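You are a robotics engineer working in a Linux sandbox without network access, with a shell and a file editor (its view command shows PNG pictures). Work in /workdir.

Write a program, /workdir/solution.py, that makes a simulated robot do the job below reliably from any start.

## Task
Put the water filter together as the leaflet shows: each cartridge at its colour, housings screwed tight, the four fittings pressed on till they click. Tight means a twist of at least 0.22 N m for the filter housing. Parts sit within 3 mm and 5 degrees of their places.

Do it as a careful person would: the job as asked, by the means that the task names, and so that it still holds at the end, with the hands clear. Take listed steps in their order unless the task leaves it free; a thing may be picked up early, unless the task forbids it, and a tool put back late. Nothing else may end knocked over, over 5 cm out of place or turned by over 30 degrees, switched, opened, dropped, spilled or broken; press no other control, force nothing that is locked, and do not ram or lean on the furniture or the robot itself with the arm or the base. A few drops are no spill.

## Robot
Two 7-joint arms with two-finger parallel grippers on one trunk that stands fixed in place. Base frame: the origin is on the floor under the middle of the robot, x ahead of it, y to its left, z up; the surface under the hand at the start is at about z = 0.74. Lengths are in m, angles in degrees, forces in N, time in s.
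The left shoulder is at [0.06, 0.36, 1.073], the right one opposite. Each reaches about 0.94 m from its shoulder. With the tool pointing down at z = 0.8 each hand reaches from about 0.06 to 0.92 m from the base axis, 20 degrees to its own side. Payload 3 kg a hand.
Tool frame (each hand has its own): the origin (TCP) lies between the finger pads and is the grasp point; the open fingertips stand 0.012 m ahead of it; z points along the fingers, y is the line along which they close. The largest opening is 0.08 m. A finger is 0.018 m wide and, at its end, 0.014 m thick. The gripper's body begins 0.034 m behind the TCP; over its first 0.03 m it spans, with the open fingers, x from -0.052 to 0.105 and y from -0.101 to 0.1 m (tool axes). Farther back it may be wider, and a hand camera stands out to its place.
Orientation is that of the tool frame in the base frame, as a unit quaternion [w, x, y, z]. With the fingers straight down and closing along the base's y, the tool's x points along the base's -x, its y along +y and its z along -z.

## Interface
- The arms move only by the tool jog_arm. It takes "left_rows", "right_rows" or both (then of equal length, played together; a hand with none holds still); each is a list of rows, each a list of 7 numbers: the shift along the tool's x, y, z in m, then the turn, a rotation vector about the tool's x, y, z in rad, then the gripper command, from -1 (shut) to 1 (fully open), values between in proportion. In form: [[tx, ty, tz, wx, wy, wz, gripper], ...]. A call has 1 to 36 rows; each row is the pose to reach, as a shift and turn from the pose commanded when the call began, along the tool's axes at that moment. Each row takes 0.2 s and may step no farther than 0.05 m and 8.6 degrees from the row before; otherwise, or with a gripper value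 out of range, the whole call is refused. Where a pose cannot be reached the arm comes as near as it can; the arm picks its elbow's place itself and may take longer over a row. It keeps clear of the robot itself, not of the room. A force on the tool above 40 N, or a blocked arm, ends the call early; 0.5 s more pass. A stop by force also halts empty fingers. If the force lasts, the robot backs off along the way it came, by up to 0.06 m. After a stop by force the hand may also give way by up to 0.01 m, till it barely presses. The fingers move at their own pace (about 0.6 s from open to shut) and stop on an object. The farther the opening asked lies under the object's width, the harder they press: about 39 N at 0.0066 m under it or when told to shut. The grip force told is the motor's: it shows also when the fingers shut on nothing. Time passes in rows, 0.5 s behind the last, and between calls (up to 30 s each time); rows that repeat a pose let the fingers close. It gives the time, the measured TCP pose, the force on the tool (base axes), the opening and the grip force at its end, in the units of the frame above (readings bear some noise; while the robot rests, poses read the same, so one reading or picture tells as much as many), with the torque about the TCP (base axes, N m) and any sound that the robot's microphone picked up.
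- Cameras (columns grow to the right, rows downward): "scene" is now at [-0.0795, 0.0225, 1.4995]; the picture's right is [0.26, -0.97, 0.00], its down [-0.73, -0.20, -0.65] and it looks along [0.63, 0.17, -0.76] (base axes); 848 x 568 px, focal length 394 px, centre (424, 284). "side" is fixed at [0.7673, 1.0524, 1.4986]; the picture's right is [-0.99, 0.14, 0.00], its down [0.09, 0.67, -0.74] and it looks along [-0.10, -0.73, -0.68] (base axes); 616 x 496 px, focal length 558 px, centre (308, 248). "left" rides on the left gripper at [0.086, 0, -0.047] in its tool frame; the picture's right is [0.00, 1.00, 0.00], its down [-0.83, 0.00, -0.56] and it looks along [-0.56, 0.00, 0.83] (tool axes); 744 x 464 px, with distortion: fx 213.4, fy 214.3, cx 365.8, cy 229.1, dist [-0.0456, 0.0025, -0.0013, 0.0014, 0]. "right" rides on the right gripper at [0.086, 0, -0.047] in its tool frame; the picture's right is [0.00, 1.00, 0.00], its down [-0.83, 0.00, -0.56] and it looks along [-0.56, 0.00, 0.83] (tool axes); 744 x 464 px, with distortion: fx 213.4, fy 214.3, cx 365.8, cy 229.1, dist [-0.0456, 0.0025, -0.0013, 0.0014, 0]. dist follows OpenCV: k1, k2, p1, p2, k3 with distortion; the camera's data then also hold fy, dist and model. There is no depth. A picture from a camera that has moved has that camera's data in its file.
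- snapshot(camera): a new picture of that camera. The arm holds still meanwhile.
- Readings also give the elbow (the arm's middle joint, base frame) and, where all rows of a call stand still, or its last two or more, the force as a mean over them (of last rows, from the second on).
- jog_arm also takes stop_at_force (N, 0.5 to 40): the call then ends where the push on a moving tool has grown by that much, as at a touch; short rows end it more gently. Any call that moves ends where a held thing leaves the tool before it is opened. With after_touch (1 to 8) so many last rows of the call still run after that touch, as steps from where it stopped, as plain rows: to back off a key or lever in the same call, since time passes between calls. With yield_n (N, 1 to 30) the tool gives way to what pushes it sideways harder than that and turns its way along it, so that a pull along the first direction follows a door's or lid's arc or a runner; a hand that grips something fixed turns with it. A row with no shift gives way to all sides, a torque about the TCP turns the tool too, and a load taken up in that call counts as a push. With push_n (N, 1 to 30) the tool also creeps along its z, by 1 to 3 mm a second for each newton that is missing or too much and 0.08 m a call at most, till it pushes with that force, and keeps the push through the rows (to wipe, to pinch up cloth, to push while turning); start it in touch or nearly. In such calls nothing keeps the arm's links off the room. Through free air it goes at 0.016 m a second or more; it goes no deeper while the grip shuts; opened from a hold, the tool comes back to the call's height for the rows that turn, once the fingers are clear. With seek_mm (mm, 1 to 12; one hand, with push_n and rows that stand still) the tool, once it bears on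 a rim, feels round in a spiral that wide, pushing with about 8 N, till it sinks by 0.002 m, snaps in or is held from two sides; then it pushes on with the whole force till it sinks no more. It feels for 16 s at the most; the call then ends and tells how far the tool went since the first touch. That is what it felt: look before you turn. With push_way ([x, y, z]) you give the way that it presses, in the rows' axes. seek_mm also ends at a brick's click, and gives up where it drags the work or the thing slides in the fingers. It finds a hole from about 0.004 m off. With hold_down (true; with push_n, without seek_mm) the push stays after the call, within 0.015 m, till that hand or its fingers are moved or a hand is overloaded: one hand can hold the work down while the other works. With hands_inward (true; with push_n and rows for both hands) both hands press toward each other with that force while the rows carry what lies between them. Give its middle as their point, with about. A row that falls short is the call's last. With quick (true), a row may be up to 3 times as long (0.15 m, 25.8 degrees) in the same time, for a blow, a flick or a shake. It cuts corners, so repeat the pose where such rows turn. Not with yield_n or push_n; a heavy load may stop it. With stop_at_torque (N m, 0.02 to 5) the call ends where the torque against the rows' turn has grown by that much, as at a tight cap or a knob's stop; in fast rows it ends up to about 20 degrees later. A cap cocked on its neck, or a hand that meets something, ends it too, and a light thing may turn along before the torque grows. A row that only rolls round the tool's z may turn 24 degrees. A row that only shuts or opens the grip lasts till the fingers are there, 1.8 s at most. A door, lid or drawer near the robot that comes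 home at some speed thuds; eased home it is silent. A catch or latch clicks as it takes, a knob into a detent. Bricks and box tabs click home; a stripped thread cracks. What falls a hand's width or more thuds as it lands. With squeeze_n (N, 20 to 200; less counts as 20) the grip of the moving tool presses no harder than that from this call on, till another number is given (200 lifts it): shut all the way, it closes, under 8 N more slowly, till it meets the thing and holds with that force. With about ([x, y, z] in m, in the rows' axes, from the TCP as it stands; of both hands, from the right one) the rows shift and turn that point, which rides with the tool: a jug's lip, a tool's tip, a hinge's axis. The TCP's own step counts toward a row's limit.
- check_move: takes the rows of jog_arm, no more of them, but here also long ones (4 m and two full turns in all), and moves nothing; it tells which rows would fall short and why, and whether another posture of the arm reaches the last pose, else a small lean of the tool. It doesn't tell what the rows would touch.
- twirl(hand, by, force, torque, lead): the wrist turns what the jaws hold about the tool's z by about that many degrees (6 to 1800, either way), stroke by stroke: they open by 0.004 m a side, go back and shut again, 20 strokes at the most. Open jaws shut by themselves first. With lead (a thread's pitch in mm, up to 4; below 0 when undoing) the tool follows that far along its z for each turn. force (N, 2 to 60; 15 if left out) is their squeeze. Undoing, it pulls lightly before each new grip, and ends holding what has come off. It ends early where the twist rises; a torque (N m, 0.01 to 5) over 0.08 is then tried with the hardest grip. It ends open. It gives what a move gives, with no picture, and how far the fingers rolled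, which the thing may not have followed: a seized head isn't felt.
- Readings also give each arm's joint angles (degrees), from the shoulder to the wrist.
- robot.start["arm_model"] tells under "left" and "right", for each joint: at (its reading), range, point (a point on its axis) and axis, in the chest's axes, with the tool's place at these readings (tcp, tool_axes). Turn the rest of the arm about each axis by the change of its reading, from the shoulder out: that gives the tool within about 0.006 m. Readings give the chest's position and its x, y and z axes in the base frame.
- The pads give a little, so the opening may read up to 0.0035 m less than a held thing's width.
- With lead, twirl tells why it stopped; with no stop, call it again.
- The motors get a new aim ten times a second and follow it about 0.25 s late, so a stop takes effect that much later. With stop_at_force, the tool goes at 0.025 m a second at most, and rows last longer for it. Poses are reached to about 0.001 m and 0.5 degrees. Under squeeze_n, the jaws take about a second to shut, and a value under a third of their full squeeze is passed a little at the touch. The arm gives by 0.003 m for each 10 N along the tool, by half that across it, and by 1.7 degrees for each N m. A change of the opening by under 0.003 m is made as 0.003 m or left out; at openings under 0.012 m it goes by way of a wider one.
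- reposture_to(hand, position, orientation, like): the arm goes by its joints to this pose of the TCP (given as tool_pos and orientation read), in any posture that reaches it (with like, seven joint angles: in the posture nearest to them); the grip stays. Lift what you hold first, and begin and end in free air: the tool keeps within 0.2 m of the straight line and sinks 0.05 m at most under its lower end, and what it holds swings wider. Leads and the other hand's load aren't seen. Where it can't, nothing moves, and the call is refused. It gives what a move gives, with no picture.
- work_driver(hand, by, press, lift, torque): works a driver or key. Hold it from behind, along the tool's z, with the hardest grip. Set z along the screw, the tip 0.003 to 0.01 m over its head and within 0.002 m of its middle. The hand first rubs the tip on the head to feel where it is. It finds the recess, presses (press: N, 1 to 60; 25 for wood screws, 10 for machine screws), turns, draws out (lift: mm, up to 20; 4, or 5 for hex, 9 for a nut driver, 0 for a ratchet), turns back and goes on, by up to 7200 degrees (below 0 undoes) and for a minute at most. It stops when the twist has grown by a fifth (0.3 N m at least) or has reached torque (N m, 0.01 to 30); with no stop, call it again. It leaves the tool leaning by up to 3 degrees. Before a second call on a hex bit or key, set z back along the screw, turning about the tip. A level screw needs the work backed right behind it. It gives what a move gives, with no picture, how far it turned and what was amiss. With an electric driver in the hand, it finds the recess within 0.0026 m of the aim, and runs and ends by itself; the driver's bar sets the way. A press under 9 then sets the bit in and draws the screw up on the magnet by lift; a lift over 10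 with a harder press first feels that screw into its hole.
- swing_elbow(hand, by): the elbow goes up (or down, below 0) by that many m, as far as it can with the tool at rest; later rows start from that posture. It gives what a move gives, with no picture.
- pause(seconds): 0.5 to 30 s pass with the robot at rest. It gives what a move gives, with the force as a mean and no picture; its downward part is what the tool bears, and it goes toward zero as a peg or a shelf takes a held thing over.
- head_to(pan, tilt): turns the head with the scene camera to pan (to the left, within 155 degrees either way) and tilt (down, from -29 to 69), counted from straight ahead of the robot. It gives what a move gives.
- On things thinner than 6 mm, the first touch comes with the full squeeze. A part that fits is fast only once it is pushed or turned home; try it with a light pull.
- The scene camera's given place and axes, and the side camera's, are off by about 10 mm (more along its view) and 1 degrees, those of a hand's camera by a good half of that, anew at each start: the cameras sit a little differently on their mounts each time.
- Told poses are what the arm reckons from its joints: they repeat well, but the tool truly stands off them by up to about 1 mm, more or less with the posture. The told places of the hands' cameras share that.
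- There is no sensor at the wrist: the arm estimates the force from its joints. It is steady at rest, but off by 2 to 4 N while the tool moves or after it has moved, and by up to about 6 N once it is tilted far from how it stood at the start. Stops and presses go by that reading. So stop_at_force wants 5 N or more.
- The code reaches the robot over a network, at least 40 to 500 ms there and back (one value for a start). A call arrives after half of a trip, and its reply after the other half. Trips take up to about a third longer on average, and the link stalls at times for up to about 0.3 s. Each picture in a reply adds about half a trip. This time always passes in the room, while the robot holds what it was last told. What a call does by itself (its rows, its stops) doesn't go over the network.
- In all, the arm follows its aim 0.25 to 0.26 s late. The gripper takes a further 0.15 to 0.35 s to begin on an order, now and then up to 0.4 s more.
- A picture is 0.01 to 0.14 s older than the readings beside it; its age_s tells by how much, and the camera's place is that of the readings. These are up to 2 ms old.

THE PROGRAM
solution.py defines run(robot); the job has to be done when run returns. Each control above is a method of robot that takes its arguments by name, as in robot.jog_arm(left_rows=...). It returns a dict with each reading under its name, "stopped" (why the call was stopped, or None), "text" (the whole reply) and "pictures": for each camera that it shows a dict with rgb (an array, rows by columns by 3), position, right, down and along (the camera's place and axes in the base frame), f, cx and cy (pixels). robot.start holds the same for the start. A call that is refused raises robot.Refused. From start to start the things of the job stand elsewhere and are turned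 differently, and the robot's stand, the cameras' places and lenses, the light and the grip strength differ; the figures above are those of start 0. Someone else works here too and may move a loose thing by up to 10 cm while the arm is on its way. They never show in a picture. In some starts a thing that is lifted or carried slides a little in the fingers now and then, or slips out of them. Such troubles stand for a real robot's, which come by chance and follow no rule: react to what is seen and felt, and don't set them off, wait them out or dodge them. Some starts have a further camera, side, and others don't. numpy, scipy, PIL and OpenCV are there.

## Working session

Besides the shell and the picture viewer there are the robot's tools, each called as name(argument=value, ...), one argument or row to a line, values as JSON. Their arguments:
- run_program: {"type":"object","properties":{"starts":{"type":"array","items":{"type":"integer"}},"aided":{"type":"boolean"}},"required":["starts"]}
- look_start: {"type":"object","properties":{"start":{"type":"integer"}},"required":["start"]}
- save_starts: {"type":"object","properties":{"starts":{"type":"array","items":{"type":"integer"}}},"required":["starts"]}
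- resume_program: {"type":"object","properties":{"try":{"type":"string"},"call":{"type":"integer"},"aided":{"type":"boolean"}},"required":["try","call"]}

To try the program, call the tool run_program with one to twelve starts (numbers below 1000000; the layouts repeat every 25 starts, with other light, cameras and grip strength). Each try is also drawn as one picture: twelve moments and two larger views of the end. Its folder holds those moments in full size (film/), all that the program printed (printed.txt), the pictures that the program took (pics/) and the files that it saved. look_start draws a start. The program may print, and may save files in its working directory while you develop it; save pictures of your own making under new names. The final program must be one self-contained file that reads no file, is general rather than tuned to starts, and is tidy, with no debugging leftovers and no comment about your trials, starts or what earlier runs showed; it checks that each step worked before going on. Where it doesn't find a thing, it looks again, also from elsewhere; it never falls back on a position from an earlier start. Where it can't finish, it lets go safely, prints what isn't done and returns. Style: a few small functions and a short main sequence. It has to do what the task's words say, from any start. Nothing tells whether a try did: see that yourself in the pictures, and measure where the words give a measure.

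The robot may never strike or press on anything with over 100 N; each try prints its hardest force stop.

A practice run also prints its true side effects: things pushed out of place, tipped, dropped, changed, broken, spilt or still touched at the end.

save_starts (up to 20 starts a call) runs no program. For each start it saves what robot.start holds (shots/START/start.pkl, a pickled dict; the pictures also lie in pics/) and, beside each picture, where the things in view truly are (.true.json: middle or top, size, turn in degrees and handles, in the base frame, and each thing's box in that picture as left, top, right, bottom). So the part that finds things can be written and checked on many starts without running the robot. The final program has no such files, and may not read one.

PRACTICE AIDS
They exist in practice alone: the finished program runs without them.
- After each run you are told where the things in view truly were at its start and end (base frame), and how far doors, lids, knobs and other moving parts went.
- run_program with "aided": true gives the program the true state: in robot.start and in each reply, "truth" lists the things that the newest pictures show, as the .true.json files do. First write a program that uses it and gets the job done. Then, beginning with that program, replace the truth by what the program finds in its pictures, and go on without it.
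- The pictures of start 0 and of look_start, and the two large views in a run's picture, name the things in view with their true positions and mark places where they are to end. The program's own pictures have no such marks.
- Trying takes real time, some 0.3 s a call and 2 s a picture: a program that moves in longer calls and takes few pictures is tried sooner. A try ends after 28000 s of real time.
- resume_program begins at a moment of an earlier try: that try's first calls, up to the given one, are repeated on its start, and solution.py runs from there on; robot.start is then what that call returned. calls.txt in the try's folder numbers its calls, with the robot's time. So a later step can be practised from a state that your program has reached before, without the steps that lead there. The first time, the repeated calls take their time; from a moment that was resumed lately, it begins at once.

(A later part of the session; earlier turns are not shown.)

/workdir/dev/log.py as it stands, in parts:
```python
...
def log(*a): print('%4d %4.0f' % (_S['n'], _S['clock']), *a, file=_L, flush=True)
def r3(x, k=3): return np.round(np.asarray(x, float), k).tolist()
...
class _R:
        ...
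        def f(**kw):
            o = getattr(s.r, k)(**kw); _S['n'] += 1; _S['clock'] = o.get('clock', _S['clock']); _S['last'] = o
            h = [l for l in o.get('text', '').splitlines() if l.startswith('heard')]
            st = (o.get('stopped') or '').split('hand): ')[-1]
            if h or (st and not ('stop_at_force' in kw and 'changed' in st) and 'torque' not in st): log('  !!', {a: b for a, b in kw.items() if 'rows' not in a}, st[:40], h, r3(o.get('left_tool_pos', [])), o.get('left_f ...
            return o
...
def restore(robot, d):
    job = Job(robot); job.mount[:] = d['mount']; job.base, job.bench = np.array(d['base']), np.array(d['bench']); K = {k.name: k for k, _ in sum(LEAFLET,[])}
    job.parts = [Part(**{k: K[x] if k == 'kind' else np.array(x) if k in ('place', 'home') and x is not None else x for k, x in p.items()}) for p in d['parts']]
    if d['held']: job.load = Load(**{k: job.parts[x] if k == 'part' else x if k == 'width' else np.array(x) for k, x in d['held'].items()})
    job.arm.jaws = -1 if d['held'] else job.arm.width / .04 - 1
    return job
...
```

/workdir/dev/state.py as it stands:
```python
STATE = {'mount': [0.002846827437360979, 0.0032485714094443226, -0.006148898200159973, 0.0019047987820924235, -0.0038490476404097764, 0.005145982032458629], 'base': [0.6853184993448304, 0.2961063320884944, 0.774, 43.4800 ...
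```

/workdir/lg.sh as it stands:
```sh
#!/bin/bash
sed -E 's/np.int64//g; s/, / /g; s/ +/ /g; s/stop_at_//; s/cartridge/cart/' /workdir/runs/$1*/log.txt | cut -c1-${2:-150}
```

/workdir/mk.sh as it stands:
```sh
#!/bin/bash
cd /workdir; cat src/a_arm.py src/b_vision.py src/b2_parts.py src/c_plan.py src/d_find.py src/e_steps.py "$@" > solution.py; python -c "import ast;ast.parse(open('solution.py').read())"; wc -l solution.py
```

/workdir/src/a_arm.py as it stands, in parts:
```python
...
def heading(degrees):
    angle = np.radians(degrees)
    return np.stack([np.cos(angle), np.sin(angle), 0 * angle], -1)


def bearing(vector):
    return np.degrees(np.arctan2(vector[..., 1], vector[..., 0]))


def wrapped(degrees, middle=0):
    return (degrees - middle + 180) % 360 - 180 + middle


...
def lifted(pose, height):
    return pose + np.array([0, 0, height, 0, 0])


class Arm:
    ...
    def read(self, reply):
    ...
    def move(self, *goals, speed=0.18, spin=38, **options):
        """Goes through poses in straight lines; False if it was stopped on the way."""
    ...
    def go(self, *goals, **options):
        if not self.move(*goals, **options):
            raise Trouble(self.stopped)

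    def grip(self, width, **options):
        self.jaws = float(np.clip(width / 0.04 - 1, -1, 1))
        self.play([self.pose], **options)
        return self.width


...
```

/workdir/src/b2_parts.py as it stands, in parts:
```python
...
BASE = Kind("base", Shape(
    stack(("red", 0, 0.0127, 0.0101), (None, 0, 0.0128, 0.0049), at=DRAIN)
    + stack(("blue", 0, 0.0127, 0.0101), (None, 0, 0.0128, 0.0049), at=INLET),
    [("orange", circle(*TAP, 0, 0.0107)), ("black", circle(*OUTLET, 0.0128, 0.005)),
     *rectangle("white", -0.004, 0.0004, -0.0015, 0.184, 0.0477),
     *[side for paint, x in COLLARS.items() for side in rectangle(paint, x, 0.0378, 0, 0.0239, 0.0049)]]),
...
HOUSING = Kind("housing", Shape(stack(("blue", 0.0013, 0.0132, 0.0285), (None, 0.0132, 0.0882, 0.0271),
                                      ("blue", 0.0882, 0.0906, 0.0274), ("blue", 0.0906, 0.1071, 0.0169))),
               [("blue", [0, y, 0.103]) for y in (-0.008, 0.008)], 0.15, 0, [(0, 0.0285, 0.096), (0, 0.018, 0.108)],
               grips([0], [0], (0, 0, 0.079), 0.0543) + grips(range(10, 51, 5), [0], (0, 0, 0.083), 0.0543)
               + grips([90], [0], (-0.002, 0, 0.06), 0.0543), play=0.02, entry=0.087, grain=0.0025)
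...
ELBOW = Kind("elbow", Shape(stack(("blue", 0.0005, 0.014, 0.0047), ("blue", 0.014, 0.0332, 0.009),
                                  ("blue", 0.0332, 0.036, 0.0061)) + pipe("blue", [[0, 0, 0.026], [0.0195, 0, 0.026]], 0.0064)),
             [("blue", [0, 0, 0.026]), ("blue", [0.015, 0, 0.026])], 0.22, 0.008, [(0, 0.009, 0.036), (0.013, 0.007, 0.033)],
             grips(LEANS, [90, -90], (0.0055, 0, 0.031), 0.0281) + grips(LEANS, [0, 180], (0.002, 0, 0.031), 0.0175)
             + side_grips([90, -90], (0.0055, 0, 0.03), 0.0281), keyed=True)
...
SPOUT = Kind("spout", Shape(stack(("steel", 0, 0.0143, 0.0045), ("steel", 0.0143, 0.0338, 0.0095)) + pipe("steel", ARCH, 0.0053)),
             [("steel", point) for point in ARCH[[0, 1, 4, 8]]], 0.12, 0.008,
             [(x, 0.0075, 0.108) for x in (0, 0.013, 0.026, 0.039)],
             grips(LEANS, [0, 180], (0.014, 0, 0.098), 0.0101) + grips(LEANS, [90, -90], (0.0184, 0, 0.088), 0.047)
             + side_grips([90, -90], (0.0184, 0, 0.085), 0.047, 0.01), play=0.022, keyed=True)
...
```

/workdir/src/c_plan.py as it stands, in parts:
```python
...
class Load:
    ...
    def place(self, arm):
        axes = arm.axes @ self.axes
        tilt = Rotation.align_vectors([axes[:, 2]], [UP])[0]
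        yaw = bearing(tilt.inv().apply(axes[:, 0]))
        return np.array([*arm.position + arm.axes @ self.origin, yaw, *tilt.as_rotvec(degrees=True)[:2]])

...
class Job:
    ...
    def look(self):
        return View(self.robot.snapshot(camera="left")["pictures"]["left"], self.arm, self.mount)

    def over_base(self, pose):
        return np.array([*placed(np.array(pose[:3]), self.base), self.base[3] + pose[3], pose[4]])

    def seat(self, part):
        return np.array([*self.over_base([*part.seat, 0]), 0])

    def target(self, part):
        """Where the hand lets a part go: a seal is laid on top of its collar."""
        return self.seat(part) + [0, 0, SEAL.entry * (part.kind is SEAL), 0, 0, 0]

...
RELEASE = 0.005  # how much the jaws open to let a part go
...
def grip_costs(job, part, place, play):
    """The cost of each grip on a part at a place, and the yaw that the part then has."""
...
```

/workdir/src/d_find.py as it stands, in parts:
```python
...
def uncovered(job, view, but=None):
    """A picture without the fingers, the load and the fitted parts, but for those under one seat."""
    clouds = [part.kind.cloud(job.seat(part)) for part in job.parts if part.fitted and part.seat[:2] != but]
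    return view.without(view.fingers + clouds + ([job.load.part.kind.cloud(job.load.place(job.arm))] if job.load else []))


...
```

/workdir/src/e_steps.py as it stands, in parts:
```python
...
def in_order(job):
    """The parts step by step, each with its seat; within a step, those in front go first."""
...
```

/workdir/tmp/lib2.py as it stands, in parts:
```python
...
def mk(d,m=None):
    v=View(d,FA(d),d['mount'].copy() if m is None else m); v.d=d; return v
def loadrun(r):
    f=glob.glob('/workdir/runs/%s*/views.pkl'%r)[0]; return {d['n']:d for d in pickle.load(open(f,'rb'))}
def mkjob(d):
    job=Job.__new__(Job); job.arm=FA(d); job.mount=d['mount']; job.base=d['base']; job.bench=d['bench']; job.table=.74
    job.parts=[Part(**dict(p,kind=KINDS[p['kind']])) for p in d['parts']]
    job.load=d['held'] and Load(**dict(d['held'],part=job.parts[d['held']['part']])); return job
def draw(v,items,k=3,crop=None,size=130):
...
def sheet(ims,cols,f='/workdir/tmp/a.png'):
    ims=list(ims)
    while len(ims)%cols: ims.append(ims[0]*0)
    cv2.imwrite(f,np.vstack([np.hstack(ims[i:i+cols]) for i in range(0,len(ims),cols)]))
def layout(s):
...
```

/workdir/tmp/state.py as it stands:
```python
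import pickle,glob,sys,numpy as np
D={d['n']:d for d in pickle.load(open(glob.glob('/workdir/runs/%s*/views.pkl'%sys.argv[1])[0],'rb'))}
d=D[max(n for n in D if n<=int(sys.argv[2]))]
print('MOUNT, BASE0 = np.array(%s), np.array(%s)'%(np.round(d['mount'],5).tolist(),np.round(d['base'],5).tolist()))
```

resume_program(
  try="032_start14",
  call=383,
  aided=true,
)

```text
start 14: the program ran to its end; ended at 655 s after 41 calls; force stops 0; side effects: wf housing0 is still touched; picture: runs/035_start14/film.png
truly, at the start (base frame, m): filter base middle [0.683, 0.292, 0.765], turned -137.0 degrees; housing seal middle [0.608, 0.384, 0.758], turned -152.0 degrees; sediment cartridge middle [0.82, 0.483, 0.785], turned -128.0 degrees; housing seal middle [0.537, 0.346, 0.758], turned -152.0 degrees; carbon cartridge middle [0.927, 0.619, 0.785], turned -145.0 degrees; housing seal middle [0.467, 0.308, 0.758], turned -152.0 degrees; mineral cartridge middle [0.951, 0.495, 0.785], turned -137.0 degrees; filter housing middle [0.49, 0.023, 0.794], turned -136.0 degrees; filter housing middle [0.386, 0.175, 0.794], turned -117.0 degrees; filter housing middle [0.375, 0.062, 0.794], turned -123.0 degrees; spout middle [0.825, 0.671, 0.801], turned -136.0 degrees; tap knob middle [0.719, 0.544, 0.758], turned -136.0 degrees; inlet elbow middle [0.791, 0.62, 0.766], turned -136.0 degrees; drain stopper middle [0.755, 0.578, 0.762], turned -136.0 degrees; feeder leaflet middle [0.651, -0.015, 0.873], turned 45.0 degrees; seal board middle [0.537, 0.346, 0.749], turned -152.0 degrees
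truly, at the end (base frame, m): filter base middle [0.683, 0.293, 0.765], turned -137.0 degrees; housing seal middle [0.686, 0.295, 0.776], turned -166.0 degrees; sediment cartridge middle [0.751, 0.356, 0.819], turned -139.0 degrees; housing seal middle [0.751, 0.356, 0.776], turned 178.0 degrees; carbon cartridge middle [0.684, 0.296, 0.82], turned -136.0 degrees; housing seal middle [0.623, 0.235, 0.776], turned 178.0 degrees; mineral cartridge middle [0.623, 0.235, 0.819], turned 163.0 degrees; filter housing middle [0.686, 0.296, 0.832], turned -21.0 degrees; filter housing middle [0.622, 0.235, 0.832], turned 66.0 degrees; filter housing middle [0.75, 0.356, 0.832], turned 70.0 degrees; spout middle [0.825, 0.671, 0.801], turned -136.0 degrees; tap knob middle [0.719, 0.544, 0.758], turned -136.0 degrees; inlet elbow middle [0.791, 0.62, 0.766], turned -136.0 degrees; drain stopper middle [0.755, 0.578, 0.762], turned -136.0 degrees; seal board middle [0.537, 0.345, 0.749], turned -152.0 degrees; water filter leaflet middle [0.961, 0.298, 0.873], turned -135.0 degrees
```

```bash
cd /workdir && ./lg.sh 035 130 | grep -v '^right\|MOVED\|chest\|elbow\|joint\|head pan\|orientation\|stroke'; grep -c . runs/035_start14/log.txt; ./lg.sh 032_start14 | sed -n '/^ 34[0-9]/,/^ 428/p' | head -20
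```

```text
 0 0 clock: 618.9
left_tool_pos: [0.6851 0.2954 0.8687]
left_ft_force: [-2.6 -0.6 9.6]
left_ft_torque: [0.01 -0.01 0.18]
left_gripper_width: 0.0538
left_finger_force: 34.3
stops so far: 3 the hardest at 52 N
 1 0 start [0.686 0.296 0.832] -161.0 0 [0.6851 0.2954 0.8687] None None None
 5 624 grip [0.685 0.296 0.833] -161.0 0 [0.6853 0.296 0.8697] [-0.23 -0.17 0.1] [0.2 -1.2 1.4] None
 7 626 turn [0.686 0.296 0.833] -175.0 0 [0.6855 0.2957 0.8696] [-0.12 0.01 0.09] [0.2 -2.2 9.3] None
 9 627 turn [0.686 0.296 0.832] 172.0 0 [0.6857 0.2954 0.8696] [-0.03 0.01 0.2] [0.1 -4.1 12.0] None
 11 629 turn [0.686 0.296 0.832] 160.0 0 [0.6857 0.2953 0.8694] [-0.29 -0.23 0.27] [1.0 -1.4 7.6] None
 13 631 turn [0.686 0.296 0.832] 146.0 0 [0.6858 0.2952 0.8694] [-0.08 0.03 0.31] [-0.4 -4.1 8.5] None
 15 632 turn [0.686 0.296 0.832] 132.0 0 [0.6859 0.2954 0.8694] [-0.23 -0.06 0.18] [-0.4 -2.5 7.6] None
 17 634 turn [0.686 0.296 0.833] 119.0 0 [0.6856 0.2952 0.8694] [-0.05 0.13 0.24] [-1.5 -3.0 10.0] None
 19 636 turn [0.686 0.296 0.833] 105.0 0 [0.6854 0.2952 0.8694] [-0.1 0.12 0.23] [-0.7 -2.4 10.7] None
 21 637 turn [0.686 0.296 0.833] 91.0 0 [0.6852 0.2954 0.8694] [-0.11 -0.01 0.26] [-1.0 -2.4 8.6] None
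 25 642 grip [0.686 0.296 0.833] 91.0 0 [0.6853 0.2959 0.8698] [-0.06 -0.08 0.09] [0.9 0.6 1.7] None
 27 644 turn [0.686 0.296 0.832] 77.0 0 [0.6858 0.2954 0.8697] [0.13 -0.02 0.19] [-3.6 -1.3 12.4] None
 29 646 turn [0.686 0.296 0.833] 63.0 0 [0.6861 0.2955 0.8698] [-0.06 0.04 0.36] [-3.4 -2.2 11.5] None
 31 647 turn [0.686 0.296 0.833] 49.0 0 [0.686 0.2952 0.8698] [-0.06 -0.15 0.25] [-2.5 -2.6 9.3] None
 33 649 turn [0.686 0.296 0.832] 35.0 0 [0.6858 0.2954 0.8697] [-0.07 0.06 0.23] [-1.8 -1.5 11.4] None
 35 650 turn [0.686 0.296 0.833] 21.0 0 [0.6861 0.2955 0.8698] [-0.1 -0.03 0.15] [-1.7 -0.3 9.5] None
 37 652 turn [0.686 0.296 0.832] 7.0 0 [0.6858 0.2953 0.8697] [-0.25 -0.04 0.19] [-1.2 -2.6 8.7] None
 39 654 turn [0.686 0.296 0.832] -7.0 0 [0.6854 0.2953 0.8697] [-0.17 0.2 0.06] [-0.7 -1.4 11.9] None
 41 655 turn [0.686 0.296 0.832] -21.0 0 [0.6855 0.2958 0.8697] [-0.04 -0.06 0.2] [-1.8 -2.0 9.9] None
57
 340 541 taken 0.0542 0.0542
 345 549 load SLID ([0.27] 'err [-0.5 -1.0 0.2] tilt 0') 0.0542 [0.6185 0.3685 0.7753 -0 0 3]err [4.4 -0.7 -4.8] tilt 0
 345 549 base ok [0.6853 0.2961 0.774 43.4801] [0.72] err [-0.6 0.4 0.0] yaw 0.5 tilt 0
 349 553 load ok ([0.36] 'err [4.1 -0.1 -4.5] tilt 3') 0.0542 
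 349 553 base ok [0.6854 0.2954 0.774 43.3646] [0.56] err [-0.5 -0.4 0.0] yaw 0.4 tilt 0
 352 561 press 8 left 6.1
 383 619 stroke 115.8 z 0.8689 True 0.18
 388 632 stroke 116.0 z 0.8696 True 0.19
 393 644 stroke 116.0 z 0.8697 True 0.15
 398 656 stroke 116.0 z 0.8698 True 0.1
 403 670 stroke 116.0 z 0.8697 True 0.25
 408 684 stroke 116.2 z 0.8683 True 0.13
 413 697 stroke 116.0 z 0.8692 True 0.15
 418 708 stroke 116.0 z 0.8689 True 0.17
 423 721 stroke 115.6 z 0.8685 True 0.27
 428 733 stroke 116.1 z 0.8695 True 0.36
```

```bash
cd /workdir && cat > dev/x3.py <<'EOF'

def _run(robot):
    job = restore(robot, STATE); arm = job.arm; part = job.load.part; job.load=None
    def truth(tag):
        o=_S.get('last'); job.look(); t=min([t for t in _S['truth'] if 'filter housing' in t['name']], key=lambda t: np.linalg.norm(t['centre'][:2]-job.base[:2]))
        log(tag, t['centre'], t['yaw'], t['tilt'], r3(arm.position,4), o and o['left_ft_torque'], o and o['left_ft_force'], o and o.get('stopped'))
    truth('start')
    for _ in range(8):
        start = job.over_base([*part.seat[:2], 0.096, -32, 0])
        arm.grip(0.068)
        arm.go(start, spin=110, quick=True)
        arm.grip(0)
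        arm.move(arm.pose - [0, 0, 0, 116, 0], spin=100 if _<6 else 27, push_n=10, stop_at_torque=0.5)
        truth('turn')
        if arm.stopped: break
    for k in range(14):
        arm.move(lifted(arm.pose,.001), speed=.005, stop_at_force=30); truth('pull')
        if arm.stopped: break
    _S['job']=None
EOF
./mk.sh dev/log.py dev/state.py dev/x3.py
```

```text
1345 solution.py
```

resume_program(
  try="032_start14",
  call=358,
  aided=true,
)

```text
start 14: the program ran to its end; ended at 659 s after 67 calls; force stops 1, the hardest at 48 N; side effects: wf housing0 is still touched; picture: runs/036_start14/film.png
truly, at the start (base frame, m): filter base middle [0.683, 0.292, 0.765], turned -137.0 degrees; housing seal middle [0.608, 0.384, 0.758], turned -152.0 degrees; sediment cartridge middle [0.82, 0.483, 0.785], turned -128.0 degrees; housing seal middle [0.537, 0.346, 0.758], turned -152.0 degrees; carbon cartridge middle [0.927, 0.619, 0.785], turned -145.0 degrees; housing seal middle [0.467, 0.308, 0.758], turned -152.0 degrees; mineral cartridge middle [0.951, 0.495, 0.785], turned -137.0 degrees; filter housing middle [0.49, 0.023, 0.794], turned -136.0 degrees; filter housing middle [0.386, 0.175, 0.794], turned -117.0 degrees; filter housing middle [0.375, 0.062, 0.794], turned -123.0 degrees; spout middle [0.825, 0.671, 0.801], turned -136.0 degrees; tap knob middle [0.719, 0.544, 0.758], turned -136.0 degrees; inlet elbow middle [0.791, 0.62, 0.766], turned -136.0 degrees; drain stopper middle [0.755, 0.578, 0.762], turned -136.0 degrees; feeder leaflet middle [0.651, -0.015, 0.873], turned 45.0 degrees; seal board middle [0.537, 0.346, 0.749], turned -152.0 degrees
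truly, at the end (base frame, m): filter base middle [0.682, 0.293, 0.765], turned -137.0 degrees; housing seal middle [0.685, 0.295, 0.776], turned -166.0 degrees; sediment cartridge middle [0.75, 0.356, 0.819], turned -139.0 degrees; housing seal middle [0.75, 0.356, 0.776], turned 179.0 degrees; carbon cartridge middle [0.683, 0.296, 0.82], turned -136.0 degrees; housing seal middle [0.622, 0.235, 0.776], turned 178.0 degrees; mineral cartridge middle [0.622, 0.235, 0.819], turned 163.0 degrees; filter housing middle [0.685, 0.296, 0.843], turned -37.0 degrees; filter housing middle [0.621, 0.235, 0.832], turned 66.0 degrees; filter housing middle [0.749, 0.356, 0.832], turned 70.0 degrees; spout middle [0.825, 0.671, 0.801], turned -136.0 degrees; tap knob middle [0.719, 0.544, 0.758], turned -136.0 degrees; inlet elbow middle [0.791, 0.62, 0.766], turned -136.0 degrees; drain stopper middle [0.755, 0.578, 0.762], turned -136.0 degrees; seal board middle [0.537, 0.345, 0.749], turned -152.0 degrees; water filter leaflet middle [0.961, 0.298, 0.873], turned -135.0 degrees
```

```bash
cd /workdir && ./lg.sh 036 130 | grep -v '^right\|MOVED\|chest\|elbow\|joint\|head pan\|orientation\|stroke'
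```

```text
 1 0 start [0.686 0.295 0.832] 169.0 0 [0.6856 0.2951 0.8697] None None None
 6 577 turn [0.686 0.296 0.833] 53.0 0 [0.6857 0.2954 0.8704] [0.0 -0.06 0.28] [0.3 -1.9 9.5] None
 11 584 turn [0.686 0.296 0.832] -64.0 0 [0.686 0.2959 0.87] [0.15 -0.22 0.28] [-0.7 -0.2 10.6] None
 16 593 turn [0.686 0.296 0.833] -180.0 0 [0.686 0.2958 0.8698] [-0.03 -0.21 0.17] [-0.1 -1.0 10.5] None
 21 601 turn [0.686 0.296 0.832] 65.0 0 [0.6858 0.2954 0.8701] [0.12 0.09 0.17] [-0.5 -2.1 9.7] None
 26 608 turn [0.686 0.296 0.832] -51.0 0 [0.6859 0.2962 0.8698] [0.11 0.02 0.11] [1.5 -0.1 9.2] None
 31 616 turn [0.686 0.296 0.832] -166.0 0 [0.6856 0.2957 0.8704] [0.06 -0.11 0.17] [-2.2 -1.7 8.6] None
 37 629 turn [0.686 0.296 0.833] 79.0 1 [0.6859 0.2956 0.8699] [-0.01 -0.25 0.28] [-1.3 -3.4 8.6] None
 43 642 turn [0.686 0.296 0.833] -36.0 0 [0.6858 0.2958 0.8688] [0.03 -0.08 0.21] [-0.9 -0.3 9.4] None
 45 644 pull [0.686 0.296 0.833] -37.0 0 [0.6858 0.2958 0.8688] [0.03 -0.08 0.16] [-0.9 -0.3 9.5] None
 47 645 pull [0.686 0.296 0.833] -37.0 0 [0.6856 0.2959 0.8688] [0.01 -0.18 0.11] [1.4 -1.5 7.2] None
 49 646 pull [0.686 0.296 0.833] -37.0 0 [0.6855 0.2958 0.8688] [-0.12 -0.3 0.09] [2.5 -1.6 5.1] None
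 51 648 pull [0.686 0.296 0.833] -37.0 0 [0.6854 0.2959 0.8689] [-0.09 -0.24 0.08] [2.6 -2.7 3.8] None
 53 649 pull [0.686 0.296 0.833] -37.0 0 [0.6857 0.296 0.8689] [-0.12 -0.21 0.08] [2.3 -2.8 2.1] None
 55 650 pull [0.686 0.296 0.833] -37.0 0 [0.6856 0.2956 0.8692] [0.0 -0.13 0.07] [2.9 -1.8 0.9] None
 57 652 pull [0.686 0.296 0.834] -37.0 1 [0.6858 0.2959 0.8699] [-0.09 -0.11 0.05] [2.6 -2.3 0.6] None
 59 653 pull [0.686 0.296 0.836] -37.0 1 [0.6857 0.2961 0.8724] [-0.03 -0.26 -0.03] [3.1 -1.0 -0.5] None
 61 655 pull [0.686 0.296 0.837] -37.0 1 [0.6859 0.2961 0.8731] [-0.07 -0.11 -0.04] [2.3 0.0 0.1] None
 63 656 pull [0.685 0.296 0.837] -37.0 0 [0.6854 0.2955 0.8739] [-0.02 -0.18 0.06] [3.7 0.3 0.2] None
 65 658 pull [0.686 0.296 0.838] -37.0 1 [0.6855 0.2957 0.8745] [-0.05 -0.12 0.04] [2.8 0.2 -0.1] None
 66 659 !! {'force': 30} the force on the tool passed its limit a [] [0.685 0.296 0.876] [-3.2 0.0 3.5] 0.0546
 67 659 pull [0.685 0.296 0.843] -37.0 0 [0.6847 0.2955 0.8765] [0.09 -0.03 0.04] [-3.2 0.0 3.5] stopped in row 3 (left hand): the
```

```bash
cd /workdir && python - <<'EOF'
exec(open('/workdir/tmp/lib2.py').read())
D=loadrun('032_start14'); E=loadrun('032_start21')
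print([n for n in D if n>640]); print([(n,E[n]['part']) for n in E if n>740])
ims=[]
for d in [D[646],D[725],D[728],D[732],D[735],D[737]]:
    v=mk(d); ims.append(draw(v,[],2,[.785,.61,.77],220))
sheet(ims,3)
EOF
```

```text
[643, 646, 648, 657, 666, 668, 677, 680, 689, 692, 694, 703, 706, 710, 722, 725, 728, 732, 735, 737, 748, 751, 762]
[(742, 'knob'), (745, 'knob'), (766, 'knob'), (769, 'spout'), (772, 'spout'), (776, 'spout'), (779, 'spout'), (781, 'spout'), (791, 'spout'), (794, 'spout'), (835, 'spout')]
```

View /workdir/tmp/a.png

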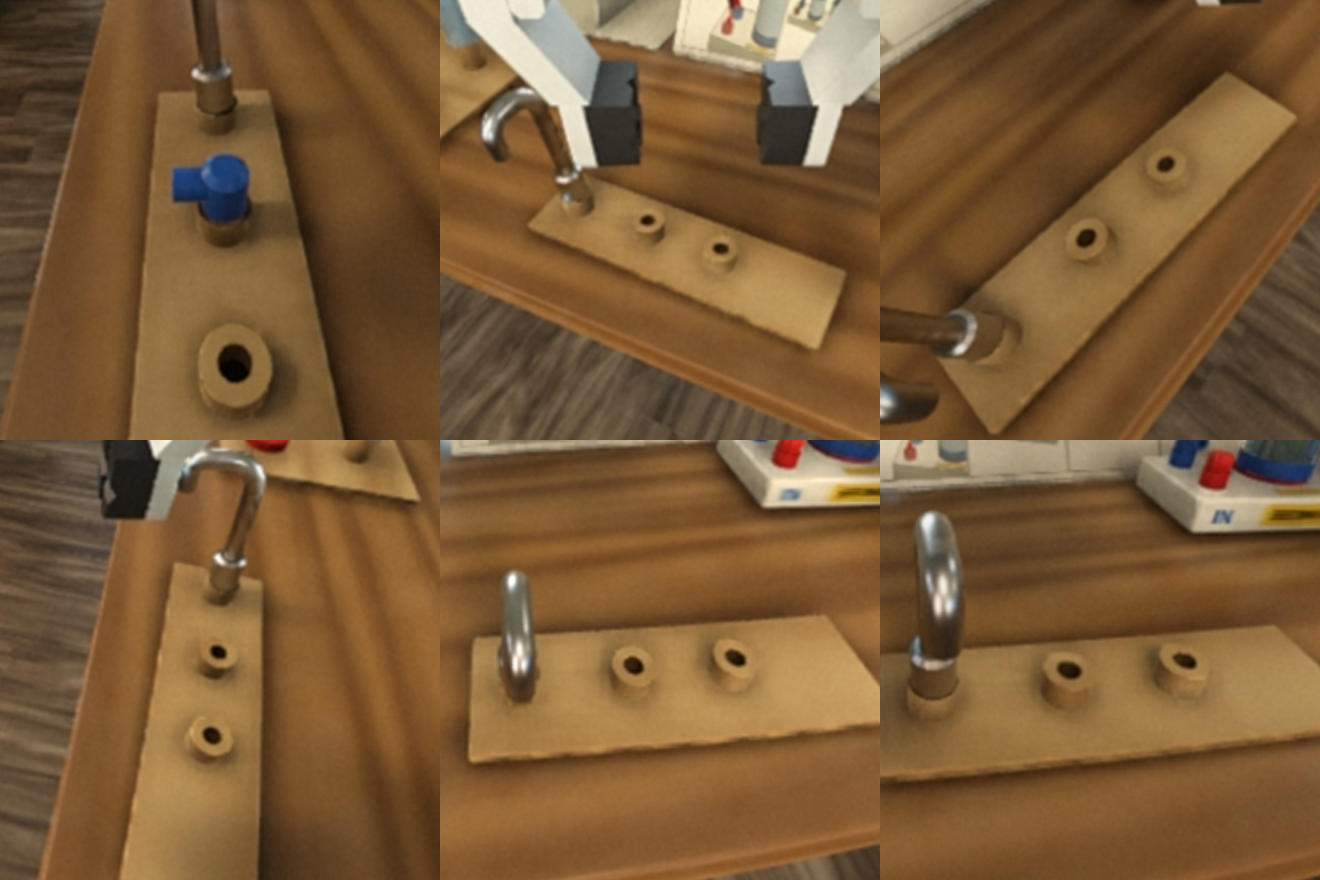

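```bash
cd /workdir && cat > tmp/p5.py <<'EOF'
exec(open('/workdir/tmp/lib2.py').read())
for s in range(25):
    job=layout(s); it=in_order(job)
    for p in it:
        if p.kind is SPOUT: break
        p.fitted=p.touched=True
    job.base=job.base+[*(0.026*heading(bearing(job.arm.shoulder-job.base[:3]))),0,0,0]
    p0=p.place.copy(); p0[:2]-=.005*heading(p0[3])[:2]
    G=np.array(SPOUT.grips); flat=G[:,5]<.02
    put=grip_costs(job,p,job.target(p),RELEASE)[0]
    out=[]
    for d in (0,10,20,30):
        q=p0.copy(); q[3]+=d; q[4:]=6*heading(q[3]+90)[:2]
        c=grip_costs(job,p,q,.022)[0]+put; i=np.where(flat,c,np.inf).argmin()
        out.append('%5.1f(%3d %3d)'%(np.where(flat,c,np.inf).min(),*G[i,:2]))
    print(s,'d %.3f'%np.linalg.norm((p0[:3]-job.arm.shoulder)[:2]),'rel %.0f'%wrapped(p0[3]-180-bearing(p0[:3]-job.arm.shoulder)),*out)
EOF
python tmp/p5.py
```

```text
0 d 0.854 rel -73   inf(  0 -50)   8.2(180  25)   5.5(180  15)   4.0(180  10)
1 d 0.823 rel -62   2.5(180   0)   1.8(180   5)   1.2(180   0)   0.9(180   0)
2 d 0.803 rel -61   0.9(180   0)   0.9(180   0)   0.8(180   0)   0.9(180   0)
3 d 0.806 rel -62   0.9(180   0)   0.9(180   0)   0.8(180   0)   0.9(180   0)
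4 d 0.838 rel -68   7.1(180  20)   4.1(180  10)   2.8(180   5)   2.1(180   5)
5 d 0.806 rel -63   0.9(180   0)   0.9(180   0)   0.8(180   0)   0.9(180   0)
6 d 0.833 rel -56   3.1(180   5)   2.2(180   5)   1.8(180   5)   1.5(180   0)
7 d 0.772 rel -66   0.9(180   0)   0.9(180   0)   0.8(180   0)   0.8(180   0)
8 d 0.810 rel -69   1.8(180   0)   1.0(180   0)   0.9(180   0)   0.9(180   0)
9 d 0.847 rel -67   9.0(180  30)   5.4(180  15)   3.6(180   5)   2.9(180  10)
10 d 0.826 rel -61   2.7(180   0)   1.9(180   5)   1.4(180   0)   1.0(180   0)
11 d 0.796 rel -72   1.0(180   0)   1.0(180   0)   0.9(180   0)   0.9(180   0)
12 d 0.794 rel -61   0.9(180   0)   0.9(180   0)   0.9(180   0)   0.9(180   0)
13 d 0.775 rel -66   0.9(180   0)   0.9(180   0)   0.8(180   0)   0.9(180   0)
14 d 0.834 rel -67   5.6(180  15)   3.2(180   5)   2.3(180   5)   1.7(180   5)
15 d 0.787 rel -69   1.0(180   0)   0.9(180   0)   0.9(180   0)   0.9(180   0)
16 d 0.834 rel -53   2.9(180   5)   2.0(180   5)   1.8(180   5)   1.5(180   0)
17 d 0.768 rel -61   0.9(180   0)   0.9(180   0)   0.8(180   0)   0.9(180   0)
18 d 0.824 rel -56   2.1(180   0)   1.4(180   0)   0.9(180   0)   0.9(180   0)
19 d 0.827 rel -62   3.0(180   5)   2.0(180   5)   1.5(180   0)   1.1(180   0)
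20 d 0.817 rel -61   1.9(180   0)   1.2(180   0)   0.9(180   0)   0.9(180   0)
21 d 0.805 rel -71   1.5(180   0)   0.9(180   0)   0.9(180   0)   0.8(180   0)
22 d 0.828 rel -58   2.7(180   0)   1.8(180   5)   1.4(180   0)   1.0(180   0)
23 d 0.772 rel -66   0.9(180   0)   0.9(180   0)   0.8(180   0)   0.9(180   0)
24 d 0.788 rel -58   0.9(180   0)   0.9(180   0)   0.9(180   0)   0.9(180   0)
```

```bash
cd /workdir && python - <<'EOF'
exec(open('/workdir/tmp/lib2.py').read())
D=loadrun('032_start14'); E=loadrun('032_start21')
ims=[]
d=D[345]; v=mk(d); ims.append(draw(v,[(HOUSING.shape,d['load'])],2,d['load'][:3]+[0,0,.075],330))
d=D[703]; j=mkjob(d); v=uncovered(j,mk(d)); ims.append(draw(v,[(BASE.shape,d['base'])],1,None)[:, 42:702]); ims[-1]=np.pad(ims[-1],((0,196),(0,0),(0,0)))
sheet(ims,2)
ims=[]
for d in (D[646],D[648],D[666],D[668]):
    v=mk(d); p=d['place']; ims.append(draw(v,[(ELBOW.shape,p)],5,p[:3]+[0,0,.02],66))
a=cv2.imread('/workdir/tmp/a.png'); cv2.imwrite('/workdir/tmp/a.png',np.vstack([a,np.hstack(ims)]))
EOF
```

```text
(no output)
```

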